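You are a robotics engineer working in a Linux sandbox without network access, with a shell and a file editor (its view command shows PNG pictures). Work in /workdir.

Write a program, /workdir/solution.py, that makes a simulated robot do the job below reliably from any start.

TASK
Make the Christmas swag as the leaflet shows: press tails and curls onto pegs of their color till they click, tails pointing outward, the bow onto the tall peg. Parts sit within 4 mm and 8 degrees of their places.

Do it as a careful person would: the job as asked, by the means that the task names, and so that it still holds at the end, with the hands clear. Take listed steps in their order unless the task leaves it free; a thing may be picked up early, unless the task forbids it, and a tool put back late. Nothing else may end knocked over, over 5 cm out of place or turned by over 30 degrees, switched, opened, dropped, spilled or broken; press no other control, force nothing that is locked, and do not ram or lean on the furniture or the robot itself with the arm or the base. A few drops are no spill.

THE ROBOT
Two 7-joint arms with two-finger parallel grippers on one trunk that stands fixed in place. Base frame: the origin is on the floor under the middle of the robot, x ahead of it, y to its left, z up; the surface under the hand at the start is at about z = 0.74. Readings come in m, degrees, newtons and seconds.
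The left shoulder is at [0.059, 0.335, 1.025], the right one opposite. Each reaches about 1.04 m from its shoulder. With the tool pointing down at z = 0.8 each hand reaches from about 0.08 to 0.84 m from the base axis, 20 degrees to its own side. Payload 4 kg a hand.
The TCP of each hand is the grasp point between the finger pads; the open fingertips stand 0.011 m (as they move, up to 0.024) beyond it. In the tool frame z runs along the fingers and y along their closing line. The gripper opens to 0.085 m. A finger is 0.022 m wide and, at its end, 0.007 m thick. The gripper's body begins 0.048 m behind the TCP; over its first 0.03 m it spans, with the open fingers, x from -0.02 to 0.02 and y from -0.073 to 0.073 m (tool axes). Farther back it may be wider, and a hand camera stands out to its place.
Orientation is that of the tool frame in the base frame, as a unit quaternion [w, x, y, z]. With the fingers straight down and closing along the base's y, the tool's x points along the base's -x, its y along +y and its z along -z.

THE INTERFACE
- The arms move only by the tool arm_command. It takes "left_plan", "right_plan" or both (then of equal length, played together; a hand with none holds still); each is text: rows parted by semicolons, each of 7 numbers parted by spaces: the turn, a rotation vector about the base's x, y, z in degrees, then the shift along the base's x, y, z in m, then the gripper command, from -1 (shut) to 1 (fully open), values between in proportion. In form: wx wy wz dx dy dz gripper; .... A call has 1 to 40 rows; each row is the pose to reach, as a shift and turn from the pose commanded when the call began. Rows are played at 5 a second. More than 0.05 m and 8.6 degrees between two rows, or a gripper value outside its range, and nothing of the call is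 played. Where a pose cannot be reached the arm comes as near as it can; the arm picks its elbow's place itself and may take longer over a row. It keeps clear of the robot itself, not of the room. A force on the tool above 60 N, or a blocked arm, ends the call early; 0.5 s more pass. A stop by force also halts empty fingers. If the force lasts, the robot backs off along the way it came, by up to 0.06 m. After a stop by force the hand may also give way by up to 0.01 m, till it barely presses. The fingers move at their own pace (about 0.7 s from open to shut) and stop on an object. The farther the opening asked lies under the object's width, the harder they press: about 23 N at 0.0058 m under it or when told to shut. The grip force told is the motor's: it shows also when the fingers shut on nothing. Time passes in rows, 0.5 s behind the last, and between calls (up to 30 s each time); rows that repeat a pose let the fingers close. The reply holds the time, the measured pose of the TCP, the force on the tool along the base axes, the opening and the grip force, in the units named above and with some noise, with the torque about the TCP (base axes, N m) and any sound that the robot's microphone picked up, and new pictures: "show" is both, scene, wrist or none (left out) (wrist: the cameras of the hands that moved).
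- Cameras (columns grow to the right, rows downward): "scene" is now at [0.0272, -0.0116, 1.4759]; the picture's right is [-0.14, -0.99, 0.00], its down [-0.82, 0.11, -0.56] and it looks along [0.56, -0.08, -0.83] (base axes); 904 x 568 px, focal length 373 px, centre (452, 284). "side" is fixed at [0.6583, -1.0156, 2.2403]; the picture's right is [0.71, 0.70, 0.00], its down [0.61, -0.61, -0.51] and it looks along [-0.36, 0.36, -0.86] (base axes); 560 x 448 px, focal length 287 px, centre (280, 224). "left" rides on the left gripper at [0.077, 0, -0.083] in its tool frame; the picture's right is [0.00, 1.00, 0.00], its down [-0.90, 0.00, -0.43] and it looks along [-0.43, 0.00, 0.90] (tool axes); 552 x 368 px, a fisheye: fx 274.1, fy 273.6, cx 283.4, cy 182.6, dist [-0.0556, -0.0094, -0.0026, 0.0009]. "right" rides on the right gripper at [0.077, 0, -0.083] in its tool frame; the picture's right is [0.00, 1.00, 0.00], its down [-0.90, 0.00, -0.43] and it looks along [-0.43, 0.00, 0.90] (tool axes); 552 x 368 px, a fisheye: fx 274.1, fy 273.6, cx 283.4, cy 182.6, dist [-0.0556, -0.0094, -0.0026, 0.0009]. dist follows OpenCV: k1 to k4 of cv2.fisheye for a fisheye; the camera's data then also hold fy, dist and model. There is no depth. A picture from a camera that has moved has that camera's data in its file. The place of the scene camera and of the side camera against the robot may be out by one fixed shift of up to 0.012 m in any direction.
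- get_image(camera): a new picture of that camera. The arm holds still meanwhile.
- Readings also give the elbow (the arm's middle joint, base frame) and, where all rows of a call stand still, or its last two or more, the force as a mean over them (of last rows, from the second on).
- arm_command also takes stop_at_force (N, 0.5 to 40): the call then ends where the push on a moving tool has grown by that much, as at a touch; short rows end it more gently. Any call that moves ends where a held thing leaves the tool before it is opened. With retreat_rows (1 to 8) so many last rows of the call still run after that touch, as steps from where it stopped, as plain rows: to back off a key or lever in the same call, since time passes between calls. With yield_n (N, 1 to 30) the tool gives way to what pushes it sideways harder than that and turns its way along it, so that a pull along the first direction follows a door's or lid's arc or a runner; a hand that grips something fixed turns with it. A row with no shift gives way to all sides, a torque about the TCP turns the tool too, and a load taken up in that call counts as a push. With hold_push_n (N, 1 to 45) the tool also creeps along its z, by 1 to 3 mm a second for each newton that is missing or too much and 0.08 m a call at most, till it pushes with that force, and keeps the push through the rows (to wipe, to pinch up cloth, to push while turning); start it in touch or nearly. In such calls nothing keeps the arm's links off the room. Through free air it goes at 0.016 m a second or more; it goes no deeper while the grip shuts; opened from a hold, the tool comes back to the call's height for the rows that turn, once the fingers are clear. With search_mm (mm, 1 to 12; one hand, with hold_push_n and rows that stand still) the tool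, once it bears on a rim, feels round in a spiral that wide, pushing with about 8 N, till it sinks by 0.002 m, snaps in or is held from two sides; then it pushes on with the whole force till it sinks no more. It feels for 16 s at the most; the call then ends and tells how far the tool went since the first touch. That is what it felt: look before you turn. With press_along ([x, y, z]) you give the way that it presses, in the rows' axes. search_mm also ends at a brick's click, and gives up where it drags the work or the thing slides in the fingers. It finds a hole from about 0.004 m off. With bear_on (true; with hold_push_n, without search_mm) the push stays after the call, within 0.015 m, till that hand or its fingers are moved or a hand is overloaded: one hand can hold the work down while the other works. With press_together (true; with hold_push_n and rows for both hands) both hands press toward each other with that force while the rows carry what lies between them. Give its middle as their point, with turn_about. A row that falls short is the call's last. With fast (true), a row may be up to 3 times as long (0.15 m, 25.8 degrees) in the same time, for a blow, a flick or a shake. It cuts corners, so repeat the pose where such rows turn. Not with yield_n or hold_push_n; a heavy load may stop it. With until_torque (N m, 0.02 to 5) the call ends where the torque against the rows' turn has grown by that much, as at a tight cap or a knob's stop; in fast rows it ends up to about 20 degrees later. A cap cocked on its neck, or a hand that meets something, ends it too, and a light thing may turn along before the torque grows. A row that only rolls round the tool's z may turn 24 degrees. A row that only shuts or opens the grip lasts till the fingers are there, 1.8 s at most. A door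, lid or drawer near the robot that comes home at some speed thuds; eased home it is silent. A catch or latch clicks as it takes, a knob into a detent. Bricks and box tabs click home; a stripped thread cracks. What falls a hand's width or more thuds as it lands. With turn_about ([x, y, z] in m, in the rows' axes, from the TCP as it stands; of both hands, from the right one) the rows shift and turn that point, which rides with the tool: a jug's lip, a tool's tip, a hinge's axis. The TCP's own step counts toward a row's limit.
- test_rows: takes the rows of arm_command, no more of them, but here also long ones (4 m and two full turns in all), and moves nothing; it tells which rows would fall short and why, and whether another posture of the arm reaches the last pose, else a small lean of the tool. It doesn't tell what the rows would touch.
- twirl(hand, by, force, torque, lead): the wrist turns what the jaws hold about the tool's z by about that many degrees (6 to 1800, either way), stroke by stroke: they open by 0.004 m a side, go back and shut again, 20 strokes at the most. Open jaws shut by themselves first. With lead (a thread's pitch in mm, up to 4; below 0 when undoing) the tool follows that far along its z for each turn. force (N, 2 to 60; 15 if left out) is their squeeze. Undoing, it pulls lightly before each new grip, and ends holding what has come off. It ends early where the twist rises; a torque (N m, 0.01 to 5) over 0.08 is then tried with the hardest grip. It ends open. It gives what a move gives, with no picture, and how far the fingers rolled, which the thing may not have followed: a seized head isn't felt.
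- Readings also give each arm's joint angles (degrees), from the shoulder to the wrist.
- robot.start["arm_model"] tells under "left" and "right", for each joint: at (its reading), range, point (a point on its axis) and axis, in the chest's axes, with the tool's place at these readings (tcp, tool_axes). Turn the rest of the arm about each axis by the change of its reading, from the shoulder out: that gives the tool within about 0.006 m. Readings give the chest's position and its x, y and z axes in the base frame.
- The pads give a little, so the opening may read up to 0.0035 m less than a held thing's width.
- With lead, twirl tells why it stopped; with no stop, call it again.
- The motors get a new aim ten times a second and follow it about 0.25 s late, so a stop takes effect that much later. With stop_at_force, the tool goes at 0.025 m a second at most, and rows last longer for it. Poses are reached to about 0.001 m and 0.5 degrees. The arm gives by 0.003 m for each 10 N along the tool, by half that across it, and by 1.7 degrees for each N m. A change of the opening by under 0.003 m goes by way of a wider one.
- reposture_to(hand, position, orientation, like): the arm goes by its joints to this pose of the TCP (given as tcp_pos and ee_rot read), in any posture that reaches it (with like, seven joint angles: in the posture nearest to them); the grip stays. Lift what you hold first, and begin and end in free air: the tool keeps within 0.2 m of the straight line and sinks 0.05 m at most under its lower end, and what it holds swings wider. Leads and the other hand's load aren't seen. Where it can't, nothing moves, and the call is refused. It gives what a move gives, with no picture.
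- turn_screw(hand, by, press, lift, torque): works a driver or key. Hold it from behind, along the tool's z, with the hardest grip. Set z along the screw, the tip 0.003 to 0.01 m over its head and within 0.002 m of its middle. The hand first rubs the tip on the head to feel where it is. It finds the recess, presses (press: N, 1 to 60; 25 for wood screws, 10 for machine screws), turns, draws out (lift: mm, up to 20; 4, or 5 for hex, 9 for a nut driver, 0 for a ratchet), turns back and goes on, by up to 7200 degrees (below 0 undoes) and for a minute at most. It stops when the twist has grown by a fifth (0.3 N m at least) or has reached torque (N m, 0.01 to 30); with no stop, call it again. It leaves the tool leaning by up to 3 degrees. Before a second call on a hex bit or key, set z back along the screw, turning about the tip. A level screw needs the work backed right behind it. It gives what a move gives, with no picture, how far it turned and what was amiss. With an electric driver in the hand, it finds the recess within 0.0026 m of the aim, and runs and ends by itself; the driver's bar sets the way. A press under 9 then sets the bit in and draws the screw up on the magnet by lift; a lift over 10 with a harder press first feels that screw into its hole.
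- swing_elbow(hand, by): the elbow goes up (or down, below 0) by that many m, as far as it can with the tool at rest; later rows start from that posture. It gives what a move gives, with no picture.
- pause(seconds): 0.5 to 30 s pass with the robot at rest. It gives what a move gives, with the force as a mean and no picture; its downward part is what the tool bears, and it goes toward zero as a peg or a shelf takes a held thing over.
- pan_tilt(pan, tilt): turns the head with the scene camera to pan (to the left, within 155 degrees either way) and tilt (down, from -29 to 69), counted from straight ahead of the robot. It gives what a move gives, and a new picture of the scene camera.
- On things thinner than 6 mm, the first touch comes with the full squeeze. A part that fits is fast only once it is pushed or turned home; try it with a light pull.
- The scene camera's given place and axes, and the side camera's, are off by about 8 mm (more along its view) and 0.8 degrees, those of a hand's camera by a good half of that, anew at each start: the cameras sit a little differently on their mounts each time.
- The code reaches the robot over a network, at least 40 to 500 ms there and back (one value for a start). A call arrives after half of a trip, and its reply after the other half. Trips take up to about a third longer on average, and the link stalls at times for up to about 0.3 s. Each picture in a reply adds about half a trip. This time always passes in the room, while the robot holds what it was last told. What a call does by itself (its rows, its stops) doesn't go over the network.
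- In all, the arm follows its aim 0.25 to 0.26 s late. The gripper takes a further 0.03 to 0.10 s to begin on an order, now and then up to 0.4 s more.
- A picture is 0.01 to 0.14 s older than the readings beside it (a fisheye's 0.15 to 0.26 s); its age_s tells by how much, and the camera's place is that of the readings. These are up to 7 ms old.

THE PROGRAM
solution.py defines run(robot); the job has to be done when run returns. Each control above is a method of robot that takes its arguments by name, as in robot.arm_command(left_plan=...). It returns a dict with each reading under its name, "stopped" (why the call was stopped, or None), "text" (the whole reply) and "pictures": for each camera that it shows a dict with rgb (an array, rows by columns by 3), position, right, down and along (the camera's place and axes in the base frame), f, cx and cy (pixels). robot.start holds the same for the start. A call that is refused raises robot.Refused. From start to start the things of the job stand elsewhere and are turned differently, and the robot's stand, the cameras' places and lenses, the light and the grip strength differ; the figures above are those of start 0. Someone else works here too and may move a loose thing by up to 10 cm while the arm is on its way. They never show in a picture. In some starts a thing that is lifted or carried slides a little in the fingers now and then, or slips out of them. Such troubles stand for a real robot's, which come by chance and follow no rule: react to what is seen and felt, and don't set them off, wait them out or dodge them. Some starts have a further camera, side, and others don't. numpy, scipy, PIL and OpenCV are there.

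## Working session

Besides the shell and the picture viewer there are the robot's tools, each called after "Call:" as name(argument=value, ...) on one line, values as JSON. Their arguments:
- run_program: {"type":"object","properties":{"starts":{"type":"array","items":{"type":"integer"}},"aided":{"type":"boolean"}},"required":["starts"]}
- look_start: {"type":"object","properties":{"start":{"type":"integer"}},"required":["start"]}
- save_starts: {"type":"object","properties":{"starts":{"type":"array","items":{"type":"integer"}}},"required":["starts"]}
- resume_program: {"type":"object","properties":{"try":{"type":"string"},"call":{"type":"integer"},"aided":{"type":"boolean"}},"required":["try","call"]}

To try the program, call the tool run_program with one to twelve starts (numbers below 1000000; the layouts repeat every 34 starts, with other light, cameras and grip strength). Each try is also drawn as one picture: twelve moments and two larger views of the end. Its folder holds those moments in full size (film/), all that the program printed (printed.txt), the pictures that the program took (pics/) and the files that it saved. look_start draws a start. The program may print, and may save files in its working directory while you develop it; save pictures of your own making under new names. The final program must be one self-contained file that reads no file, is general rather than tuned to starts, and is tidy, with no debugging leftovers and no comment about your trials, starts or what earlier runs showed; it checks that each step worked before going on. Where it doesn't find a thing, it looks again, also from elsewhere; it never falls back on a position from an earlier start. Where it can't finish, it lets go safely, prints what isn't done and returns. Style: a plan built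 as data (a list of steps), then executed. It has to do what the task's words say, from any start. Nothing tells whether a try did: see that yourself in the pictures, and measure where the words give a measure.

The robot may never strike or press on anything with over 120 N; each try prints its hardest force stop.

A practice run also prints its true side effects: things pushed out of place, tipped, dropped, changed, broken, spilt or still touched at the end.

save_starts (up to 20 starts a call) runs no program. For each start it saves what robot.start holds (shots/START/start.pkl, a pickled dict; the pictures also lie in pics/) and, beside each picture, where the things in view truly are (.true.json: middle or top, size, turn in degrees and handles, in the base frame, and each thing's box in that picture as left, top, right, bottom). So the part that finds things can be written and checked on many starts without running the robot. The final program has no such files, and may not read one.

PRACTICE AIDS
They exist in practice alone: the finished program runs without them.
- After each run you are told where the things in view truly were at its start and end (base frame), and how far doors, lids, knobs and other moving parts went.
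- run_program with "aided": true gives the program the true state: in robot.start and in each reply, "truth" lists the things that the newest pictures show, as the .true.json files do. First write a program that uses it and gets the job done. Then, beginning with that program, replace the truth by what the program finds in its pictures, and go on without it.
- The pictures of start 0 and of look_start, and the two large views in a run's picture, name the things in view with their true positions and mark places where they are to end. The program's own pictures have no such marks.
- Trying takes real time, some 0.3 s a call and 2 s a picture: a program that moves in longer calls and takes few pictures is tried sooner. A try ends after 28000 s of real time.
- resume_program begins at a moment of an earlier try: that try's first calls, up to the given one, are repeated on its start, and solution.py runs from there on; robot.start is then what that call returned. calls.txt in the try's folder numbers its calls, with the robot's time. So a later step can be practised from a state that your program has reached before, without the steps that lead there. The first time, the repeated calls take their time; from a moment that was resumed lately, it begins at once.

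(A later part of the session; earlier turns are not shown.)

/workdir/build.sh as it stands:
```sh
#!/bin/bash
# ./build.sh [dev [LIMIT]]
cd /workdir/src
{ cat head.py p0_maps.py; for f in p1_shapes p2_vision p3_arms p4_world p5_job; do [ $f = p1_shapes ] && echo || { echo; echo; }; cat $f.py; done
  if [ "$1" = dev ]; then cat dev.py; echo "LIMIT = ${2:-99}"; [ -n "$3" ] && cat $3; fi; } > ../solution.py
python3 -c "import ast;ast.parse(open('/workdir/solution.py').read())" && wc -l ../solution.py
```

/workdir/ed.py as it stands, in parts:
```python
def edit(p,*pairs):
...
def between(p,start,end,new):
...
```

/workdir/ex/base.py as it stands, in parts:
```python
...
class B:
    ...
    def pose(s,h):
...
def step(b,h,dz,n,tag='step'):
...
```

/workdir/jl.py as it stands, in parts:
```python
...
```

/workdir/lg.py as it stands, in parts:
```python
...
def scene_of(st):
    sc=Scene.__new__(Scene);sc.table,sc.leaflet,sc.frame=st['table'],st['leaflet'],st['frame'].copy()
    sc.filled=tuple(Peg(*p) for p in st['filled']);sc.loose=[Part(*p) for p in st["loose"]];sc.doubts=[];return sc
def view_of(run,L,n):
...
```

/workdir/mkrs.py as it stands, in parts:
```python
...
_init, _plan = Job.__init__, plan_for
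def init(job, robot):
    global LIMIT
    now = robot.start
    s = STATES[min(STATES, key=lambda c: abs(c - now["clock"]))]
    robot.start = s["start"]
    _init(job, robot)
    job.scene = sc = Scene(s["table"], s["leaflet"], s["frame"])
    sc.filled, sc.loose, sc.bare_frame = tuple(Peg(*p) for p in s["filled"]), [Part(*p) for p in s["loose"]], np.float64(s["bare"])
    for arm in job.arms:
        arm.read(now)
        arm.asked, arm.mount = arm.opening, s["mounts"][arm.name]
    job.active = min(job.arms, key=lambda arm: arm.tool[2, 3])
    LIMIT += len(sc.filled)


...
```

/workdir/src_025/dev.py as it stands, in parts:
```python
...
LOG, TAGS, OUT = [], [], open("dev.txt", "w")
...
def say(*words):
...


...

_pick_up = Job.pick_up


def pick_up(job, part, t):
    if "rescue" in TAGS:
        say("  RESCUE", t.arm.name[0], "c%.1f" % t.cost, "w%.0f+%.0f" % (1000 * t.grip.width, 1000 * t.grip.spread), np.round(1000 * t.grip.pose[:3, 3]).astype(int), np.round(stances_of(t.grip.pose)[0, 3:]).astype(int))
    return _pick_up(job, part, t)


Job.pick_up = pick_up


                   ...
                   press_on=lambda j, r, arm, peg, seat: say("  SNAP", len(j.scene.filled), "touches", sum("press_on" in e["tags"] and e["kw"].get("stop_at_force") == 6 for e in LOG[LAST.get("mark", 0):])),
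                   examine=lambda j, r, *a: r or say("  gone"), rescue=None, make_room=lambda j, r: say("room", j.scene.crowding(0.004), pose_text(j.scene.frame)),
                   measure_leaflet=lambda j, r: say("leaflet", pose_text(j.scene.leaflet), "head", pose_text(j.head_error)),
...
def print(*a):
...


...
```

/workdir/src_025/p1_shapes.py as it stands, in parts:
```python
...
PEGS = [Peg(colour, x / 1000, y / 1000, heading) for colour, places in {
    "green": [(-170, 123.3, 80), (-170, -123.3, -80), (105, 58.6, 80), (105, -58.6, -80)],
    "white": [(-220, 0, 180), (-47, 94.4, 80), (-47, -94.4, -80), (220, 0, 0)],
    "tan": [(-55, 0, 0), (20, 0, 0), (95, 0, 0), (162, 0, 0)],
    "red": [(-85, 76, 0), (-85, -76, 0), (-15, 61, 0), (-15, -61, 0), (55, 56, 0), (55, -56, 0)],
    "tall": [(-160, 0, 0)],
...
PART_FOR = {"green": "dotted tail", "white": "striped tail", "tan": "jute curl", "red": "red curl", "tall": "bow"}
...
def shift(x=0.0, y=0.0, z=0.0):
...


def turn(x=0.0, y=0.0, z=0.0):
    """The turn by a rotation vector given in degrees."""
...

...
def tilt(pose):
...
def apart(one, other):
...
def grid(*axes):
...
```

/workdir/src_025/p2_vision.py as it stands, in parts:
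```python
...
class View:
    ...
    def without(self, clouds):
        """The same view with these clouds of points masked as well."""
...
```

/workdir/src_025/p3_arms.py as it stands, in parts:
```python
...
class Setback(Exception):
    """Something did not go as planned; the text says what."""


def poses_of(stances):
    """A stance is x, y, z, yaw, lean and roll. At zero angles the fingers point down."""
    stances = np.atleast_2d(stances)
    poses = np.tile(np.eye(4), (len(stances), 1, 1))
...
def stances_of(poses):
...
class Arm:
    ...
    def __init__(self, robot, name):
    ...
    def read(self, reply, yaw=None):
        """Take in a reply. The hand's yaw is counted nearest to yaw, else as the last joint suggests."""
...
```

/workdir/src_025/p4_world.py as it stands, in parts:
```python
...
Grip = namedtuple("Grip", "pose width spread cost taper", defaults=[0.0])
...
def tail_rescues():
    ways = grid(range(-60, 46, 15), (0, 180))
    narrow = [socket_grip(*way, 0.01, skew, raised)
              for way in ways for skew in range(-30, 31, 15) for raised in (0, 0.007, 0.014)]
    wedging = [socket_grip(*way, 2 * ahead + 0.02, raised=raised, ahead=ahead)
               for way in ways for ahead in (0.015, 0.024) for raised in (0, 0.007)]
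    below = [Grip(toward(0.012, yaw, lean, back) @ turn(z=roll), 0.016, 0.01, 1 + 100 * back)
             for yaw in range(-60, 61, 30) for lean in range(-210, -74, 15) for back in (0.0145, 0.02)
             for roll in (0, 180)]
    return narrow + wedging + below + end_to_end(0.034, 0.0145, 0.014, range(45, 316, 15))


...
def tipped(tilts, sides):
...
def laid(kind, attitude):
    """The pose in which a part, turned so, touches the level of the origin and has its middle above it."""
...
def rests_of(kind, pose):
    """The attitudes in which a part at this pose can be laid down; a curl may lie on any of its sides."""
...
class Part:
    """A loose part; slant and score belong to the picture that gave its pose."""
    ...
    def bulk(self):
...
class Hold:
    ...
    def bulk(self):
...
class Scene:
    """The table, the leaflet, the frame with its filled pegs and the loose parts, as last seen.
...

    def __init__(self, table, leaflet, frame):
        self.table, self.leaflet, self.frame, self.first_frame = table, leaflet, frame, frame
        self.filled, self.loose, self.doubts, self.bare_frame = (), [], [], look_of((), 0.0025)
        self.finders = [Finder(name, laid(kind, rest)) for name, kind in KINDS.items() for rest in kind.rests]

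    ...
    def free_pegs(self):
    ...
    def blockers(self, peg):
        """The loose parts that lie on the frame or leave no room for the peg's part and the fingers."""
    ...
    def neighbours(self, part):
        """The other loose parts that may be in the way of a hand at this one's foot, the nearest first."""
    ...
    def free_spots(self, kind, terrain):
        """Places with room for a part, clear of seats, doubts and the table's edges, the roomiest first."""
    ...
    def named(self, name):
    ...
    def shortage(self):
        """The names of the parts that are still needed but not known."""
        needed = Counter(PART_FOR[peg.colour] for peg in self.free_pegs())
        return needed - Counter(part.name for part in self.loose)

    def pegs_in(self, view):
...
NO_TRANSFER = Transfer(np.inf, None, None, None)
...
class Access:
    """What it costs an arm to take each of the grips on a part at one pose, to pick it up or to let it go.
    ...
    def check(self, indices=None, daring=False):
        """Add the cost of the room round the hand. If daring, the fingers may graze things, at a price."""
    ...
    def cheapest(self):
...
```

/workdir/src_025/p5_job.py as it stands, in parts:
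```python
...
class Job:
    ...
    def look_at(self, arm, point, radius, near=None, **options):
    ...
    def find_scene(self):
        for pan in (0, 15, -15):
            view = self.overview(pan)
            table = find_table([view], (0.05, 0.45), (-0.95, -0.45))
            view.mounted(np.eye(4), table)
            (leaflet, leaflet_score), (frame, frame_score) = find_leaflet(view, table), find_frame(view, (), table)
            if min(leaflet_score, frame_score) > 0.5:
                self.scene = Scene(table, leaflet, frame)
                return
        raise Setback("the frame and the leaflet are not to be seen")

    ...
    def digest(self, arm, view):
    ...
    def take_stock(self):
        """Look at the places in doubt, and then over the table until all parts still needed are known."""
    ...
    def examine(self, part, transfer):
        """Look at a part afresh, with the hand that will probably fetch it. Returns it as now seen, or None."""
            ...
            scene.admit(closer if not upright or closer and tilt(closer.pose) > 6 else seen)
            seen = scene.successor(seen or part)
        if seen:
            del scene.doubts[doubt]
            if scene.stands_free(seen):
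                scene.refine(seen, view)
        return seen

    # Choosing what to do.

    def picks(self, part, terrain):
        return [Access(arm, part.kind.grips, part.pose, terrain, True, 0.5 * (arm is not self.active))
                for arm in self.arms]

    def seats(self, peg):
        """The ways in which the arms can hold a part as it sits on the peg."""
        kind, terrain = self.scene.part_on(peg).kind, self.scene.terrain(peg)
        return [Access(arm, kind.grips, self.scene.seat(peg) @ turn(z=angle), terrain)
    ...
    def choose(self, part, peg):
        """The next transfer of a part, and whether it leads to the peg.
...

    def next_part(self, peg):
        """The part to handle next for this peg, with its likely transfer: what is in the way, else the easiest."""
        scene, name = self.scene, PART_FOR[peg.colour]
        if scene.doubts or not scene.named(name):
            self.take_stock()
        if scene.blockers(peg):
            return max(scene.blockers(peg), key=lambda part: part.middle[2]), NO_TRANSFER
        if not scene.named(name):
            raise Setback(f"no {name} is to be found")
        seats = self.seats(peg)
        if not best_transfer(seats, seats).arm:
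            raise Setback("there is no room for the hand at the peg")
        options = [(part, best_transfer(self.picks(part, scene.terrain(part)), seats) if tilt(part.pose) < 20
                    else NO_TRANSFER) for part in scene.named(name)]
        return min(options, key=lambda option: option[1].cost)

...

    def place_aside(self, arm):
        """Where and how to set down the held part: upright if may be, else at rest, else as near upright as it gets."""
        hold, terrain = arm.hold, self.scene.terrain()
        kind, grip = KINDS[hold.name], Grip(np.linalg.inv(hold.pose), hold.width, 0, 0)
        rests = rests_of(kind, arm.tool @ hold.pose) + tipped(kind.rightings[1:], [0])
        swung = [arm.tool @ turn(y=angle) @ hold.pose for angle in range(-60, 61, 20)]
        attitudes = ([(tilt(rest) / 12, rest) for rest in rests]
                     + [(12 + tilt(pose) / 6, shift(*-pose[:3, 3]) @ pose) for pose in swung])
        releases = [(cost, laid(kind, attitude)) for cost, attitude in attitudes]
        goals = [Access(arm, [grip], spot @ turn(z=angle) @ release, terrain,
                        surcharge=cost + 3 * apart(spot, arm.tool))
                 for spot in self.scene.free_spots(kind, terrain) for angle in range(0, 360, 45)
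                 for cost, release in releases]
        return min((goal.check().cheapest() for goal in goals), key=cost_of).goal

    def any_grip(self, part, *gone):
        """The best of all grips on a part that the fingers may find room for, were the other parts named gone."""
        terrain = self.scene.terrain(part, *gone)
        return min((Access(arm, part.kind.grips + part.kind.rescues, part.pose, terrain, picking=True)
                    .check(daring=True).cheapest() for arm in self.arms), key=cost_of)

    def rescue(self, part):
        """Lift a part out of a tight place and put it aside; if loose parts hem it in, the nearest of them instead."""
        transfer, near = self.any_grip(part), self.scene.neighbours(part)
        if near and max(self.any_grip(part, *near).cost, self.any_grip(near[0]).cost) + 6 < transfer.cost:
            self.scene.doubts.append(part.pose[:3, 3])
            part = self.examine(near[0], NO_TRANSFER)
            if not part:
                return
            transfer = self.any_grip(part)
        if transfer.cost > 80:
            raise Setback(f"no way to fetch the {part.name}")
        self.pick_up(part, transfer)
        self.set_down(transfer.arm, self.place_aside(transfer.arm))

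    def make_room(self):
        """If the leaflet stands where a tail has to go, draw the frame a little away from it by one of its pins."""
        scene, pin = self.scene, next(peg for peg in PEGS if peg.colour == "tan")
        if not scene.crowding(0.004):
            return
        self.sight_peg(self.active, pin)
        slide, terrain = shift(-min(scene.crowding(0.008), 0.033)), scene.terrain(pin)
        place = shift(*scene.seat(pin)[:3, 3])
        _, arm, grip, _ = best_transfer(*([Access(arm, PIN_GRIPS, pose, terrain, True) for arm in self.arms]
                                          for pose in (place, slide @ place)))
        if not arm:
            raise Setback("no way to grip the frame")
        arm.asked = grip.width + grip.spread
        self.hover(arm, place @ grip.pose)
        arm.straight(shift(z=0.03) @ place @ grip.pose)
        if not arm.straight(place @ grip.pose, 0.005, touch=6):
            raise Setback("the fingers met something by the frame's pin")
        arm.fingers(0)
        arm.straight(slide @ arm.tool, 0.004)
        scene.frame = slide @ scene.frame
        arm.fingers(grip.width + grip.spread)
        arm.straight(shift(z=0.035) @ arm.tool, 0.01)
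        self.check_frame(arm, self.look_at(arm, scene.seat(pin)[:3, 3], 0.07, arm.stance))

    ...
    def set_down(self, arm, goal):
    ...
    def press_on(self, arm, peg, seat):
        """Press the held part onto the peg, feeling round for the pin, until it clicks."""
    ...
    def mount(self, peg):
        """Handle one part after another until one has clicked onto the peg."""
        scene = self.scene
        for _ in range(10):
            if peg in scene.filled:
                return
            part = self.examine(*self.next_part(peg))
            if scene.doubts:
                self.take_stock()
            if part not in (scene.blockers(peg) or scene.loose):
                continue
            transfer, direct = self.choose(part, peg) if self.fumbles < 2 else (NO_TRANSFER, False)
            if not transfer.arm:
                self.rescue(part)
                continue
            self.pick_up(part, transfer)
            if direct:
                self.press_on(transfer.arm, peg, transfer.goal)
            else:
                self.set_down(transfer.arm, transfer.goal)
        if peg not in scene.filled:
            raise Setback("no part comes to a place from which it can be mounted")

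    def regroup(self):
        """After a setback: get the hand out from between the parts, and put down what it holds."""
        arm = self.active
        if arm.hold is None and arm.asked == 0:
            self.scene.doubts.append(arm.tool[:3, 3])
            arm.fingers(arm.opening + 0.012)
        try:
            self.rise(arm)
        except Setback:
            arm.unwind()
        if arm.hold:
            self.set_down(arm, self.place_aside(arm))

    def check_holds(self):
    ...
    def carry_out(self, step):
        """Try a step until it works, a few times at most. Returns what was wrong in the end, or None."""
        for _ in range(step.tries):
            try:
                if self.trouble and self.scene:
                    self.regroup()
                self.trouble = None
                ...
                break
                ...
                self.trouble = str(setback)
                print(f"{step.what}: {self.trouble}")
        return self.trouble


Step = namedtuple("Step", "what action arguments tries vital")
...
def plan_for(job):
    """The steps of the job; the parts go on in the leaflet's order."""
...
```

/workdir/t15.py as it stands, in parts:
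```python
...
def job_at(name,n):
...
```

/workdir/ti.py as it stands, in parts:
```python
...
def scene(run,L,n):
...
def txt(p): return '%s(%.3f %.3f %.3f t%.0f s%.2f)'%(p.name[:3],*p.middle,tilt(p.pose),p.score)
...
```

View /workdir/v/a.png

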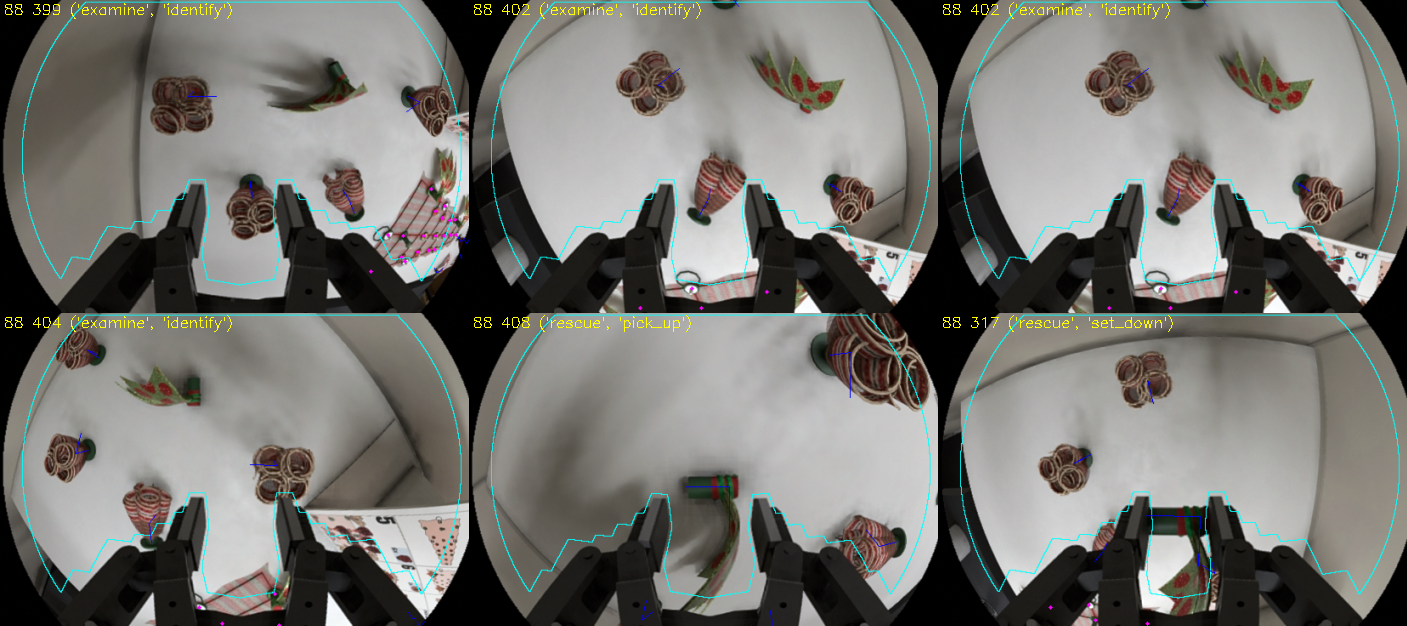

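```bash
cd /workdir && python3 - <<'E'
from ed import *
edit('p3_arms.py','''    """Something did not go as planned; the text says what."""
''','''    """Something did not go as planned; the text says what."""


class Impasse(Setback):
    """A setback that another try will not mend."""
''')
edit('p4_world.py','range(45, 316, 15)','range(60, 301, 15)',
'''    def __init__(self, table, leaflet, frame):
        self.table, self.leaflet, self.frame, self.first_frame = table, leaflet, frame, frame
''','''    def __init__(self, table, leaflet, frame, arms):
        self.table, self.leaflet, self.frame, self.first_frame, self.arms = table, leaflet, frame, frame, arms
''',
'''        """The names of the parts that are still needed but not known."""
        needed = Counter(PART_FOR[peg.colour] for peg in self.free_pegs())
        return needed - Counter(part.name for part in self.loose)
''','''        """The names of the parts that are still needed, but neither known to lie somewhere nor in a hand."""
        needed = Counter(PART_FOR[peg.colour] for peg in self.free_pegs())
        return needed - Counter(part.name for part in self.loose + [arm.hold for arm in self.arms if arm.hold])
''')
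edit('p5_job.py','Scene(table, leaflet, frame)','Scene(table, leaflet, frame, self.arms)',
'''        if scene.doubts or not scene.named(name):
            self.take_stock()
        if scene.blockers(peg):''','''        for _ in range(2):
            if scene.doubts or not scene.named(name) + scene.blockers(peg):
                self.take_stock()
        if scene.blockers(peg):''',
'raise Setback(f"no {name} is to be found")','raise Impasse(f"no {name} is to be found")',
'''    # Choosing what to do.
''','''    def still_free(self, part, transfer):
        """Look whether nothing new has come to lie about the place where a part is to be set down."""
        arm, known = transfer.arm, list(self.scene.loose)
        view = self.look_at(arm, Part(part.name, transfer.goal).middle, 0.12, height=0.3)
        self.digest(arm, view.without([part.bulk[::7]]))
        return all(other in known for other in self.scene.loose)

    # Choosing what to do.
''',
'''                print(f"{step.what}: {self.trouble}")
''','''                print(f"{step.what}: {self.trouble}")
                if isinstance(setback, Impasse):
                    break
''')
between('p5_job.py','    def place_aside','    def any_grip','''    def place_aside(self, arm, part, grip):
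        """Where and how to set down a part held so: upright if may be, else at rest, else as upright as it gets."""
        kind, terrain = part.kind, self.scene.terrain()
        rests = rests_of(kind, part.pose) + tipped(kind.rightings[1:], [0])
        swung = poses_of(grid([0], [0], [0], [0], range(-60, 61, 20), (-38, 0, 38))) @ np.linalg.inv(grip.pose)
        attitudes = ([(tilt(rest) / 12, rest) for rest in rests]
                     + [(12 + tilt(pose) / 6, shift(*-pose[:3, 3]) @ pose) for pose in swung])
        releases = [(cost, laid(kind, attitude)) for cost, attitude in attitudes]
        goals = [Access(arm, [grip], spot @ turn(z=angle) @ release, terrain,
                        surcharge=cost + 3 * apart(spot, part.pose))
                 for spot in self.scene.free_spots(kind, terrain) for angle in range(0, 360, 45)
                 for cost, release in releases]
        best = NO_TRANSFER
        for goal in goals:
            if goal.costs[0] < best.cost:
                best = min(best, goal.check().cheapest(), key=cost_of)
        if not best.arm:
            raise Setback(f"no place for the {part.name}")
        return best

''')
between('p5_job.py','    def rescue','    def make_room','''    def rescue(self, part):
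        """How to lift a part out of a tight place and put it aside, or first the nearest of those that hem it in."""
        transfer, near = self.any_grip(part), self.scene.neighbours(part)
        if near and max(self.any_grip(part, *near).cost, self.any_grip(near[0]).cost) + 6 < transfer.cost:
            self.scene.doubts.append(part.pose[:3, 3])
            part = self.examine(near[0], NO_TRANSFER)
            if not part:
                raise Setback(f"the {near[0].name} has been moved")
            transfer = self.any_grip(part)
        if transfer.cost > 80:
            raise Setback(f"no way to fetch the {part.name}")
        return part, self.place_aside(transfer.arm, part, transfer.grip)

''')
edit('p5_job.py','''                self.rescue(part)
                continue
            self.pick_up(part, transfer)
            if direct:
                self.press_on(transfer.arm, peg, transfer.goal)
            else:
                self.set_down(transfer.arm, transfer.goal)
''','''                part, transfer = self.rescue(part)
            if direct:
                self.pick_up(part, transfer)
                self.press_on(transfer.arm, peg, transfer.goal)
            elif self.still_free(part, transfer):
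                self.pick_up(part, transfer)
                self.set_down(transfer.arm, transfer.goal)
''',
'''            self.set_down(arm, self.place_aside(arm))
''','''            part = Part(arm.hold.name, arm.tool @ arm.hold.pose)
            grip = Grip(np.linalg.inv(arm.hold.pose), arm.hold.width, 0, 0)
            self.set_down(arm, self.place_aside(arm, part, grip).goal)
''')
# move the planning methods to the section on choosing
s=open('src/p5_job.py').read()
i,j=s.index('    def place_aside'),s.index('    def make_room')
block=s[i:j];s=s[:i]+s[j:]
k=s.index('    def next_part');s=s[:k]+block+s[k:]
open('src/p5_job.py','w').write(s)
edit('dev.py','''_pick_up = Job.pick_up


def pick_up(job, part, t):
    if "rescue" in TAGS:
        say("  RESCUE", t.arm.name[0], "c%.1f" % t.cost,''','''def after_rescue(job, result, _):
    part, t = result
    if True:
        say("  RESCUE", part.name[:3], t.arm.name[0], "c%.1f" % t.cost,''',
'''    return _pick_up(job, part, t)


Job.pick_up = pick_up
''','','rescue=None','rescue=after_rescue, still_free=lambda j, r, *a: r or say("  NOT FREE")')
E
sed -i 's/sc.doubts=\[\];return sc/sc.doubts=[];sc.arms=[];return sc/' lg.py; sed -i 's/Scene(s\["table"\], s\["leaflet"\], s\["frame"\])/Scene(s["table"], s["leaflet"], s["frame"], job.arms)/' mkrs.py; grep -n "Scene(" *.py ex/x17.py | cut -c1-160; cat t14.py | head -40; cat ex/x17.py
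```

```text
mkrs.py:22:    job.scene = sc = Scene(s["table"], s["leaflet"], s["frame"], job.arms)
prof.py:7:t=time.process_time();sc.finders=Scene(sc.table,sc.leaflet,sc.frame).finders;print('finders',time.process_time()-t)
solution.py:1770:                self.scene = Scene(table, leaflet, frame)
t10.py:4:    sc=Scene(*S[s]);P=[p for p in pics('runs/'+r) if p[1]!='scene' and (s,p[1]) in C]
t37.py:6:sc=Scene(tab,shift(0.7129,0.0973,0.74)@turn(z=-5.1),shift(0.4458,-0.0907,0.74)@turn(z=-90.3));sc.filled=tuple(PEGS[:18])
ti.py:4:    st=L[n]['state'];sc=Scene(st['table'],st['leaflet'],st['frame'].copy()) if 'S' not in scene.__dict__ else copy.copy(scene.S)
# offline feasibility of recovery planning: disturbed part at random places
from t3 import *
import json
S=pickle.load(open('scenes2.pkl','rb'))
class R: pass
def setup(s):
    r=R();r.start=pickle.load(open(f'shots/{s}/start.pkl','rb'));job=Job(r)
    job.scene=sc=Scene.__new__(Scene);sc.table,sc.leaflet,sc.frame,ls=S[s];sc.leaflet=sc.leaflet if ls>0.44 else shift(sc.table[1,0]-0.2,sc.table[:,1].mean()+0.04,TABLE_Z);sc.filled=();sc.loose=[];sc.doubts=[]
    for f in os.listdir(f'shots/{s}/pics'):
        if f.endswith('true.json'):
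            T=json.load(open(f'shots/{s}/pics/'+f));T=T if isinstance(T,list) else T['things']
            for t in T:
                if 'frame' in t['name']: sc.frame=truepose(t);sc.frame[2,3]=TABLE_Z;continue
                q=Part([NAMES[k] for k in NAMES if k in t['name']][0],truepose(t),0,0.95);q.pose[2,3]=TABLE_Z
                if not any(apart(q.pose,o.pose)<0.01 for o in sc.loose): sc.loose.append(q)
    sc.loose.append(Part('bow',shift(sc.table[1,0]-0.1,sc.table[0,1]+0.3,TABLE_Z)@turn(z=s*47),0,0.95))
    if any(sc.loose[-1].overlaps(o) for o in sc.loose[:-1]): sc.loose=[o for o in sc.loose[:-1] if not o.overlaps(sc.loose[-1])]+sc.loose[-1:]
    return job,sc
def chain(job,sc,part,peg,own=True):
    out=[]
    for it in range(4):
        t0=time.time()
        try: tr,direct=job.choose(part,peg)
        except Setback as e: out.append('FAIL(%.0fs)'%(time.time()-t0));return out,False
        if not tr.arm:
            T=sc.terrain(part);r=min((Access(arm,part.kind.grips+part.kind.rescues,part.pose,T,picking=True).check(daring=True).cheapest() for arm in job.arms),key=cost_of)
            out.append('NONE(%.3f %.3f y%.0f) rescue %.0f'%(*part.pose[:2,3],heading(part.pose),r.cost));return out,False
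        a,b=stances_of(np.array([part.pose@tr.grip.pose,tr.goal@tr.grip.pose]))
        out.append('%s%.0f[%d>%d%s]%s'%(tr.arm.name[0],tr.cost,round(a[4]),round(b[4]),' t%d'%tilt(tr.goal) if tilt(tr.goal)>1 else '','(%.0fs)'%(time.time()-t0) if time.time()-t0>2 else ''));job.active=tr.arm
        if direct: return out,True
        g=tr.goal
        if 1<tilt(g)<70: g=shift(*carry(g,part.kind.middle)[:2],TABLE_Z)@turn(z=heading(g))@laid(part.kind,np.eye(4))
        part.pose=g
        if not own: return out,True
    return out,False
if __name__=='__main__':
  mode=sys.argv[1]
  for s in map(int,sys.argv[2:]) if sys.argv[2:] else range(34):
    job,sc=setup(s);rng=np.random.default_rng(s);t0=time.time();out=[]
    if mode=='plain':
KEYS = {(0.5066, 0.1967, 1.04): 0, (0.4565, 0.2949, 1.0722): 1, (0.4889, 0.2376, 1.0659): 2, (0.4871, 0.2407, 1.0579): 3, (0.4869, 0.2416, 1.0001): 4, (0.4494, 0.0963, 1.0716): 5, (0.4743, 0.2659, 1.0664): 6, (0.5077, 0.4133, 1.0384): 7, (0.4953, 0.2237, 1.0505): 8, (0.437, 0.1429, 1.0729): 9, (0.5289, 0.369, 1.0573): 10, (0.5114, 0.1839, 1.0349): 11, (0.5201, 0.4448, 1.0639): 12, (0.5208, 0.1553, 1.0): 13, (0.5057, 0.1995, 1.0137): 14, (0.5087, 0.4412, 1.069): 15, (0.5205, 0.3499, 1.0301): 16, (0.5055, 0.1991, 0.9851): 17, (0.5231, 0.1474, 0.9792): 18, (0.4817, 0.2516, 1.0456): 19, (0.4914, 0.2318, 1.0508): 20, (0.4567, 0.2948, 1.0492): 21, (0.4279, 0.3355, 1.0815): 22, (0.4702, 0.2727, 1.0364): 23, (0.4992, 0.2149, 0.9791): 24, (0.5271, 0.1322, 0.999): 25, (0.5008, 0.3581, 1.0073): 26, (0.525, 0.3426, 0.9821): 27, (0.4891, 0.2372, 1.0194): 28, (0.4382, 0.1393, 1.0646): 29, (0.4762, 0.2616, 1.0732): 30, (0.4244, 0.1769, 1.0725): 31, (0.4962, 0.2206, 0.9956): 32, (0.4298, 0.1633, 1.0561): 33}

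TAILS, CURLS, REDS = {"dot": 0.35, "str": 0.35}, {"jut": 0.35, "red": 0.35}, {"red": 0.4}
DROPS = {0: TAILS, 2: TAILS, 30: TAILS, 17: CURLS, 29: CURLS, 9: CURLS, 5: REDS, 13: REDS, 21: REDS}
_plan, _press, _follow = plan_for, Job.press_on, Arm.roam


def plan_for(job):
    here = np.array(job.robot.start["left_tcp_pos"])
    s = KEYS[min(KEYS, key=lambda k: np.linalg.norm(here - k))]
    LAST.update(layout=s, rng=np.random.default_rng(s + 2000), p=DROPS.get(s, {}))
    say("LAYOUT", s, LAST["p"])
    return _plan(job)


def press_on(job, arm, peg, seat):
    first = arm.hold.name == "bow" and not LAST.get("bow")
    LAST["drop"] = LAST["rng"].random() < LAST["p"].get(arm.hold.name[:3], 0) or first
    LAST["bow"] = LAST.get("bow") or first
    return _press(job, arm, peg, seat)


def follow(arm, stances, wary=False):
    if LAST.get("drop") and arm.hold and len(stances) > 5:
        LAST["drop"] = False
        k = LAST["rng"].integers(1, len(stances) - 2)
        _follow(arm, stances[:k])
        hold, arm.hold = arm.hold, None
        arm.asked = hold.width + 0.02
        _follow(arm, stances[k:k + 3])
        arm.fingers(0)
        say("  DROPPED", hold.name, np.round(arm.tool[:3, 3], 3), arm.opening)
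        if arm.opening > 0.005:
            arm.fingers(WIDEST)
            arm.fingers(0)
        raise Setback(f"the {hold.name} slipped out of the fingers")
    return _follow(arm, stances, wary)


Job.press_on, Arm.roam = press_on, follow
```

```bash
cd /workdir && sed -i "s/Scene(st\['table'\],st\['leaflet'\],st\['frame'\].copy())/Scene(st['table'],st['leaflet'],st['frame'].copy(),[])/" ti.py && sed -i 's/sc.loose=\[\];sc.doubts=\[\]/sc.loose=[];sc.doubts=[];sc.arms=[]/' t14.py && cat > t38.py <<'E'
from t15 import *
def show(t,p): return t.arm.name,'c%.1f'%t.cost,t.grip.width,np.round(stances_of(t.grip.pose)[0,3:]),np.round(stances_of(p.pose@t.grip.pose)[0,3:])
def aside(job,p,t):
    t0=time.time()
    try: r=job.place_aside(t.arm,p,t.grip);g=r.goal
    except Setback as e: return print('  ',e)
    print('  aside c%.1f'%r.cost,np.round(g[:3,3],3),'tilt',tilt(g).round(),'hand',np.round(stances_of(g@t.grip.pose)[0,2:],2),'%.1fs'%(time.time()-t0))
job,L,run=job_at('025_88',307);sc=job.scene
for p in sc.named('dotted tail'): sc.loose.remove(p)
L2=L[313]['state'] if 'state' in L[313] else None
st=[L[k]['state'] for k in range(308,314) if 'state' in L[k]][0]
p0=[Part(*q) for q in st['loose'] if q[0]=='dotted tail'][0]
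for x,y,a in((0.6948,0.4961,0),(0.742,0.464,-128),(0.5,0.5,90),(0.33,-0.4,180),(0.8,-0.4,0),(0.8,-0.4,90),(0.8,-0.4,180),(0.8,-0.4,270)):
    p=Part(p0.name,shift(x,y)@turn(z=a)@shift(*-p0.pose[:2,3])@p0.pose,0,0.8);sc.loose.append(p)
    t=job.any_grip(p);print(x,y,a,show(t,p));aside(job,p,t);sc.loose.remove(p)
job,L,run=job_at('022_9',263);sc=job.scene
p=[p for p in sc.loose if tilt(p.pose)>100][0];near=sc.neighbours(p);print(txt(p),[txt(n) for n in near])
print(show(job.any_grip(p),p),show(job.any_grip(p,*near),p),show(job.any_grip(near[0]),near[0]))
sc.doubts.append(p.pose[:3,3]);aside(job,near[0],job.any_grip(near[0]))
job,L,run=job_at('022_0',589);sc=job.scene
p0=[p for p in sc.loose if tilt(p.pose)>100][0];sc.loose.remove(p0)
for x,y in((0.595,0.316),(0.33,0.5),(0.85,0.5),(0.3,-0.6),(0.85,-0.7)):
    p=Part(p0.name,shift(x,y,0.818)@turn(z=40)@turn(y=179),0,0.85);sc.loose.append(p)
    t=job.any_grip(p);print(x,y,job.choose(p,PEGS[11])[0].cost,show(t,p));aside(job,p,t);sc.loose.remove(p)
E
python3 t38.py
```

```text
0.6948 0.4961 0 ('left', 'c11.6', 0.034, array([30.,  0., 90.]), array([-94.,  -9.,   1.]))
  aside c23.8 [0.854 0.46  0.778] tilt 55.0 hand [   0.8 -135.    20.    38. ] 1.6s
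0.742 0.464 -128 ('left', 'c108.0', 0.016, array([150., -45.,  -0.]), array([-113.,   40.,   28.]))
  aside c6.4 [0.381 0.43  0.74 ] tilt 0.0 hand [  0.79 150.   -45.    -0.  ] 1.6s
0.5 0.5 90 ('left', 'c11.3', 0.034, array([-150.,    0.,  -90.]), array([176.,   9.,  -1.]))
  aside c23.9 [0.335 0.483 0.778] tilt 55.0 hand [   0.8 -180.   -20.   -38. ] 2.0s
0.33 -0.4 180 ('right', 'c153.4', 0.016, array([120.,  30., 180.]), array([11., 60., 18.]))
  aside c20.0 [ 0.786 -0.56   0.779] tilt 169.0 hand [  0.78  66.27 -34.99 -11.64] 1.9s
0.8 -0.4 0 ('right', 'c996.4', 0.016, array([120.,  30., 180.]), array([-169.,   60.,   18.]))
  aside c19.2 [ 0.877 -0.601  0.779] tilt 169.0 hand [  0.78  21.27 -34.99 -11.64] 1.9s
0.8 -0.4 90 ('right', 'c1104.2', 0.034, array([-150.,    0.,  -90.]), array([176.,   9.,  -1.]))
  aside c24.4 [ 0.835 -0.519  0.778] tilt 55.0 hand [  0.8  90.  -20.  -38. ] 1.9s
0.8 -0.4 180 ('right', 'c573.1', 0.016, array([150., -45.,  -0.]), array([-165.,   40.,   28.]))
  aside c6.2 [ 0.614 -0.499  0.74 ] tilt 0.0 hand [  0.79  60.   -45.    -0.  ] 1.9s
0.8 -0.4 270 ('right', 'c6246.8', 0.016, array([150., -45.,  -0.]), array([-75.,  40.,  28.]))
  aside c6.5 [ 0.614 -0.499  0.74 ] tilt 0.0 hand [  0.78  60.   -45.    -0.  ] 1.9s
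str(0.610 -0.321 0.751 t169 s0.84) ['red(0.656 -0.298 0.785 t0 s0.84)', 'bow(0.818 -0.293 0.790 t0 s0.84)', 'red(0.719 -0.441 0.785 t0 s0.86)']
('right', 'c306.8', 0.016, array([-120.,  -45.,  180.]), array([-63.,  39.,  12.])) ('right', 'c1.2', 0.016, array([ -0.,  15., 180.]), array([169.,  -4.,  -0.])) ('right', 'c0.0', 0.052, array([-90.,  -0.,   0.]), array([180.,  -0.,   0.]))
  aside c0.5 [ 0.622 -0.454  0.74 ] tilt 0.0 hand [ 0.81 90.   -0.    0.  ] 3.0s
0.595 0.316 inf ('left', 'c1.8', 0.052, array([ -0.,   0., 180.]), array([-140.,    1.,    0.]))
  aside c36.7 [0.486 0.261 0.802] tilt 120.0 hand [  0.79 -90.    60.     0.  ] 2.7s
0.33 0.5 inf ('left', 'c1.8', 0.052, array([ -0.,   0., 180.]), array([-140.,    1.,    0.]))
  aside c36.8 [0.464 0.514 0.802] tilt 120.0 hand [  0.79 -45.    60.     0.  ] 2.8s
0.85 0.5 inf ('left', 'c3.3', 0.052, array([ 60., -30., 180.]), array([159.,  30.,  -1.]))
  aside c34.5 [0.749 0.503 0.8  ] tilt 118.0 hand [  0.79 135.   -20.   -38.  ] 2.7s
0.3 -0.6 inf ('right', 'c2.1', 0.052, array([ 15.,   0., 180.]), array([-155.,    1.,   -0.]))
  aside c36.7 [ 0.392 -0.399  0.795] tilt 113.0 hand [  0.79 135.    60.    38.  ] 2.7s
0.85 -0.7 inf ('right', 'c3.9', 0.052, array([ 60., -30., 180.]), array([159.,  30.,  -1.]))
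  aside c35.3 [ 0.477 -0.633  0.8  ] tilt 118.0 hand [  0.79 135.   -20.   -38.  ] 3.0s
```

```bash
cd /workdir && python3 - <<'E'
from ed import *
edit('p5_job.py','''        swung = poses_of(grid([0], [0], [0], [0], range(-60, 61, 20), (-38, 0, 38))) @ np.linalg.inv(grip.pose)
''','''        rolls = (-38, 38) if abs(grip.pose[2, 1]) > 0.7 else (0,)  # only a roll tilts a part that is held by its ends
        swung = poses_of(grid([0], [0], [0], [0], range(-60, 61, 20), rolls)) @ np.linalg.inv(grip.pose)
''')
s=open('mkrs.py').read()
s=s.replace('''    now = robot.start
''','''    now = robot.start
    if now["clock"] < 5:
        LIMIT = 99
        return _init(job, robot)
''').replace('''def plan_for(job):
    return [''','''def plan_for(job):
    return _plan(job) if not job.scene else [''')
open('mkrs.py','w').write(s)
E
python3 t38.py | cut -c1-150 | grep -A1 "^0.69\|^0.5 \|inf"; ./d.sh 025_88 293 298; sed -n 293,298p runs/025_start88/calls.txt; python3 jl.py runs/025_start88 294 297 left | cut -c1-120; python3 mkrs.py 025_88:295 025_88:155 && ./build.sh dev 1 ../ex/x18.py; awk 'length>120' src/p*.py
```

```text
0.6948 0.4961 0 ('left', 'c11.6', 0.034, array([30.,  0., 90.]), array([-94.,  -9.,   1.]))
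  aside c23.8 [0.854 0.46  0.778] tilt 55.0 hand [   0.8 -135.    20.    38. ] 1.1s
--
0.5 0.5 90 ('left', 'c11.3', 0.034, array([-150.,    0.,  -90.]), array([176.,   9.,  -1.]))
  aside c23.9 [0.335 0.483 0.778] tilt 55.0 hand [   0.8 -180.   -20.   -38. ] 1.2s
--
0.595 0.316 inf ('left', 'c1.8', 0.052, array([ -0.,   0., 180.]), array([-140.,    1.,    0.]))
  aside c36.7 [0.486 0.261 0.802] tilt 120.0 hand [  0.79 -90.    60.     0.  ] 1.0s
0.33 0.5 inf ('left', 'c1.8', 0.052, array([ -0.,   0., 180.]), array([-140.,    1.,    0.]))
  aside c36.8 [0.464 0.514 0.802] tilt 120.0 hand [  0.79 -45.    60.     0.  ] 1.1s
0.85 0.5 inf ('left', 'c3.3', 0.052, array([ 60., -30., 180.]), array([159.,  30.,  -1.]))
  aside c35.4 [0.738 0.32  0.81 ] tilt 130.0 hand [  0.8  90.  -20.   -0. ] 1.1s
0.3 -0.6 inf ('right', 'c2.1', 0.052, array([ 15.,   0., 180.]), array([-155.,    1.,   -0.]))
  aside c36.8 [ 0.464 -0.459  0.802] tilt 120.0 hand [ 0.79 90.   60.   -0.  ] 1.0s
0.85 -0.7 inf ('right', 'c3.9', 0.052, array([ 60., -30., 180.]), array([159.,  30.,  -1.]))
  aside c36.0 [ 0.472 -0.628  0.81 ] tilt 130.0 hand [  0.8  90.  -20.   -0. ] 1.1s
#294 SETBACK the fingers met something by the dotted tail
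293 690.3 s arm_command
294 692.0 s arm_command
295 693.8 s arm_command
296 696.8 s arm_command
297 698.2 s arm_command
298 699.4 s arm_command
294 692 l rescue/pick_up 8 [0.7135, 0.4932, 0.7962] [  5  66  47  53 -39  70 -56] [0.45 0.3  1.19] F [-0.4, -0.4, 0.7] w
295 694 l regroup/rise 4 [0.7124, 0.4933, 0.877] [  4  61  48  48 -36  79 -57] [0.43 0.31 1.22] F [-0.7, 0.7, -0.1] w0.0
296 697 l look_at/travel 10 [0.6679, 0.4565, 0.8901] [  8  45  35  76 -27  55   5] [0.36 0.29 1.32] F [-0.3, -0.9, 0.6] 
297 698 l look_at/travel 3 [0.6564, 0.4503, 0.8895] [  6  42  31  82 -28  51  21] [0.34 0.31 1.34] F [-0.3, -0.7, -0.4] 
025_88:295 3 693.8
025_88:155 3 369.7
2461 ../solution.py
```

Call:
resume_program(try="025_start88", call=295)

```text
start 88: the program ran to its end; ended at 981 s after 153 calls; force stops 0; side effects: none; picture: runs/026_start88/film.png
truly, at the start (base frame, m): wire tree frame middle [0.478, 0.004, 0.763], turned -93.0 degrees; dotted ribbon tails middle [0.372, 0.412, 0.757], turned 79.0 degrees; dotted ribbon tails middle [0.309, 0.567, 0.757], turned 5.0 degrees; dotted ribbon tails middle [0.765, 0.473, 0.757], turned 107.0 degrees; dotted ribbon tails middle [0.444, 0.589, 0.757], turned 10.0 degrees; striped ribbon tails middle [0.3, -0.355, 0.757], turned -47.0 degrees; striped ribbon tails middle [0.31, -0.563, 0.757], turned 79.0 degrees; striped ribbon tails middle [0.458, -0.445, 0.757], turned 0.0 degrees; striped ribbon tails middle [0.499, -0.597, 0.757], turned -8.0 degrees; jute curl bundle middle [0.612, 0.352, 0.779], turned 58.0 degrees; jute curl bundle middle [0.745, 0.321, 0.779], turned 135.0 degrees; jute curl bundle middle [0.557, 0.518, 0.779], turned 110.0 degrees; jute curl bundle middle [0.666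, 0.613, 0.779], turned -79.0 degrees; red mesh curl bundle middle [0.785, -0.457, 0.779], turned 29.0 degrees; red mesh curl bundle middle [0.557, -0.408, 0.779], turned -72.0 degrees; red mesh curl bundle middle [0.595, -0.322, 0.779], turned -24.0 degrees
truly, at the end (base frame, m): wire tree frame middle [0.474, 0.001, 0.763], turned -93.0 degrees; dotted ribbon tails middle [0.568, -0.13, 0.765], turned -13.0 degrees; dotted ribbon tails middle [0.317, 0.158, 0.765], turned -173.0 degrees; dotted ribbon tails middle [0.367, -0.12, 0.765], turned -173.0 degrees; dotted ribbon tails middle [0.648, 0.141, 0.765], turned -13.0 degrees; striped ribbon tails middle [0.3, -0.355, 0.757], turned -47.0 degrees; striped ribbon tails middle [0.31, -0.563, 0.757], turned 79.0 degrees; striped ribbon tails middle [0.458, -0.445, 0.757], turned 0.0 degrees; striped ribbon tails middle [0.499, -0.597, 0.757], turned -8.0 degrees; jute curl bundle middle [0.577, 0.377, 0.765], turned -46.0 degrees; jute curl bundle middle [0.745, 0.321, 0.779], turned 135.0 degrees; jute curl bundle middle [0.557, 0.518, 0.779], turned 110.0 degrees; jute curl bundle middle [0.666, 0.613, 0.779], turned -79.0 degrees; red mesh curl bundle middle [0.785, -0.457, 0.779], turned 29.0 degrees; red mesh curl bundle middle [0.557, -0.408, 0.779], turned -72.0 degrees; red mesh curl bundle middle [0.595, -0.322, 0.779], turned -24.0 degrees
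snaps 1 setbacks 1 clock 981.1 real 567 cpu 17
```

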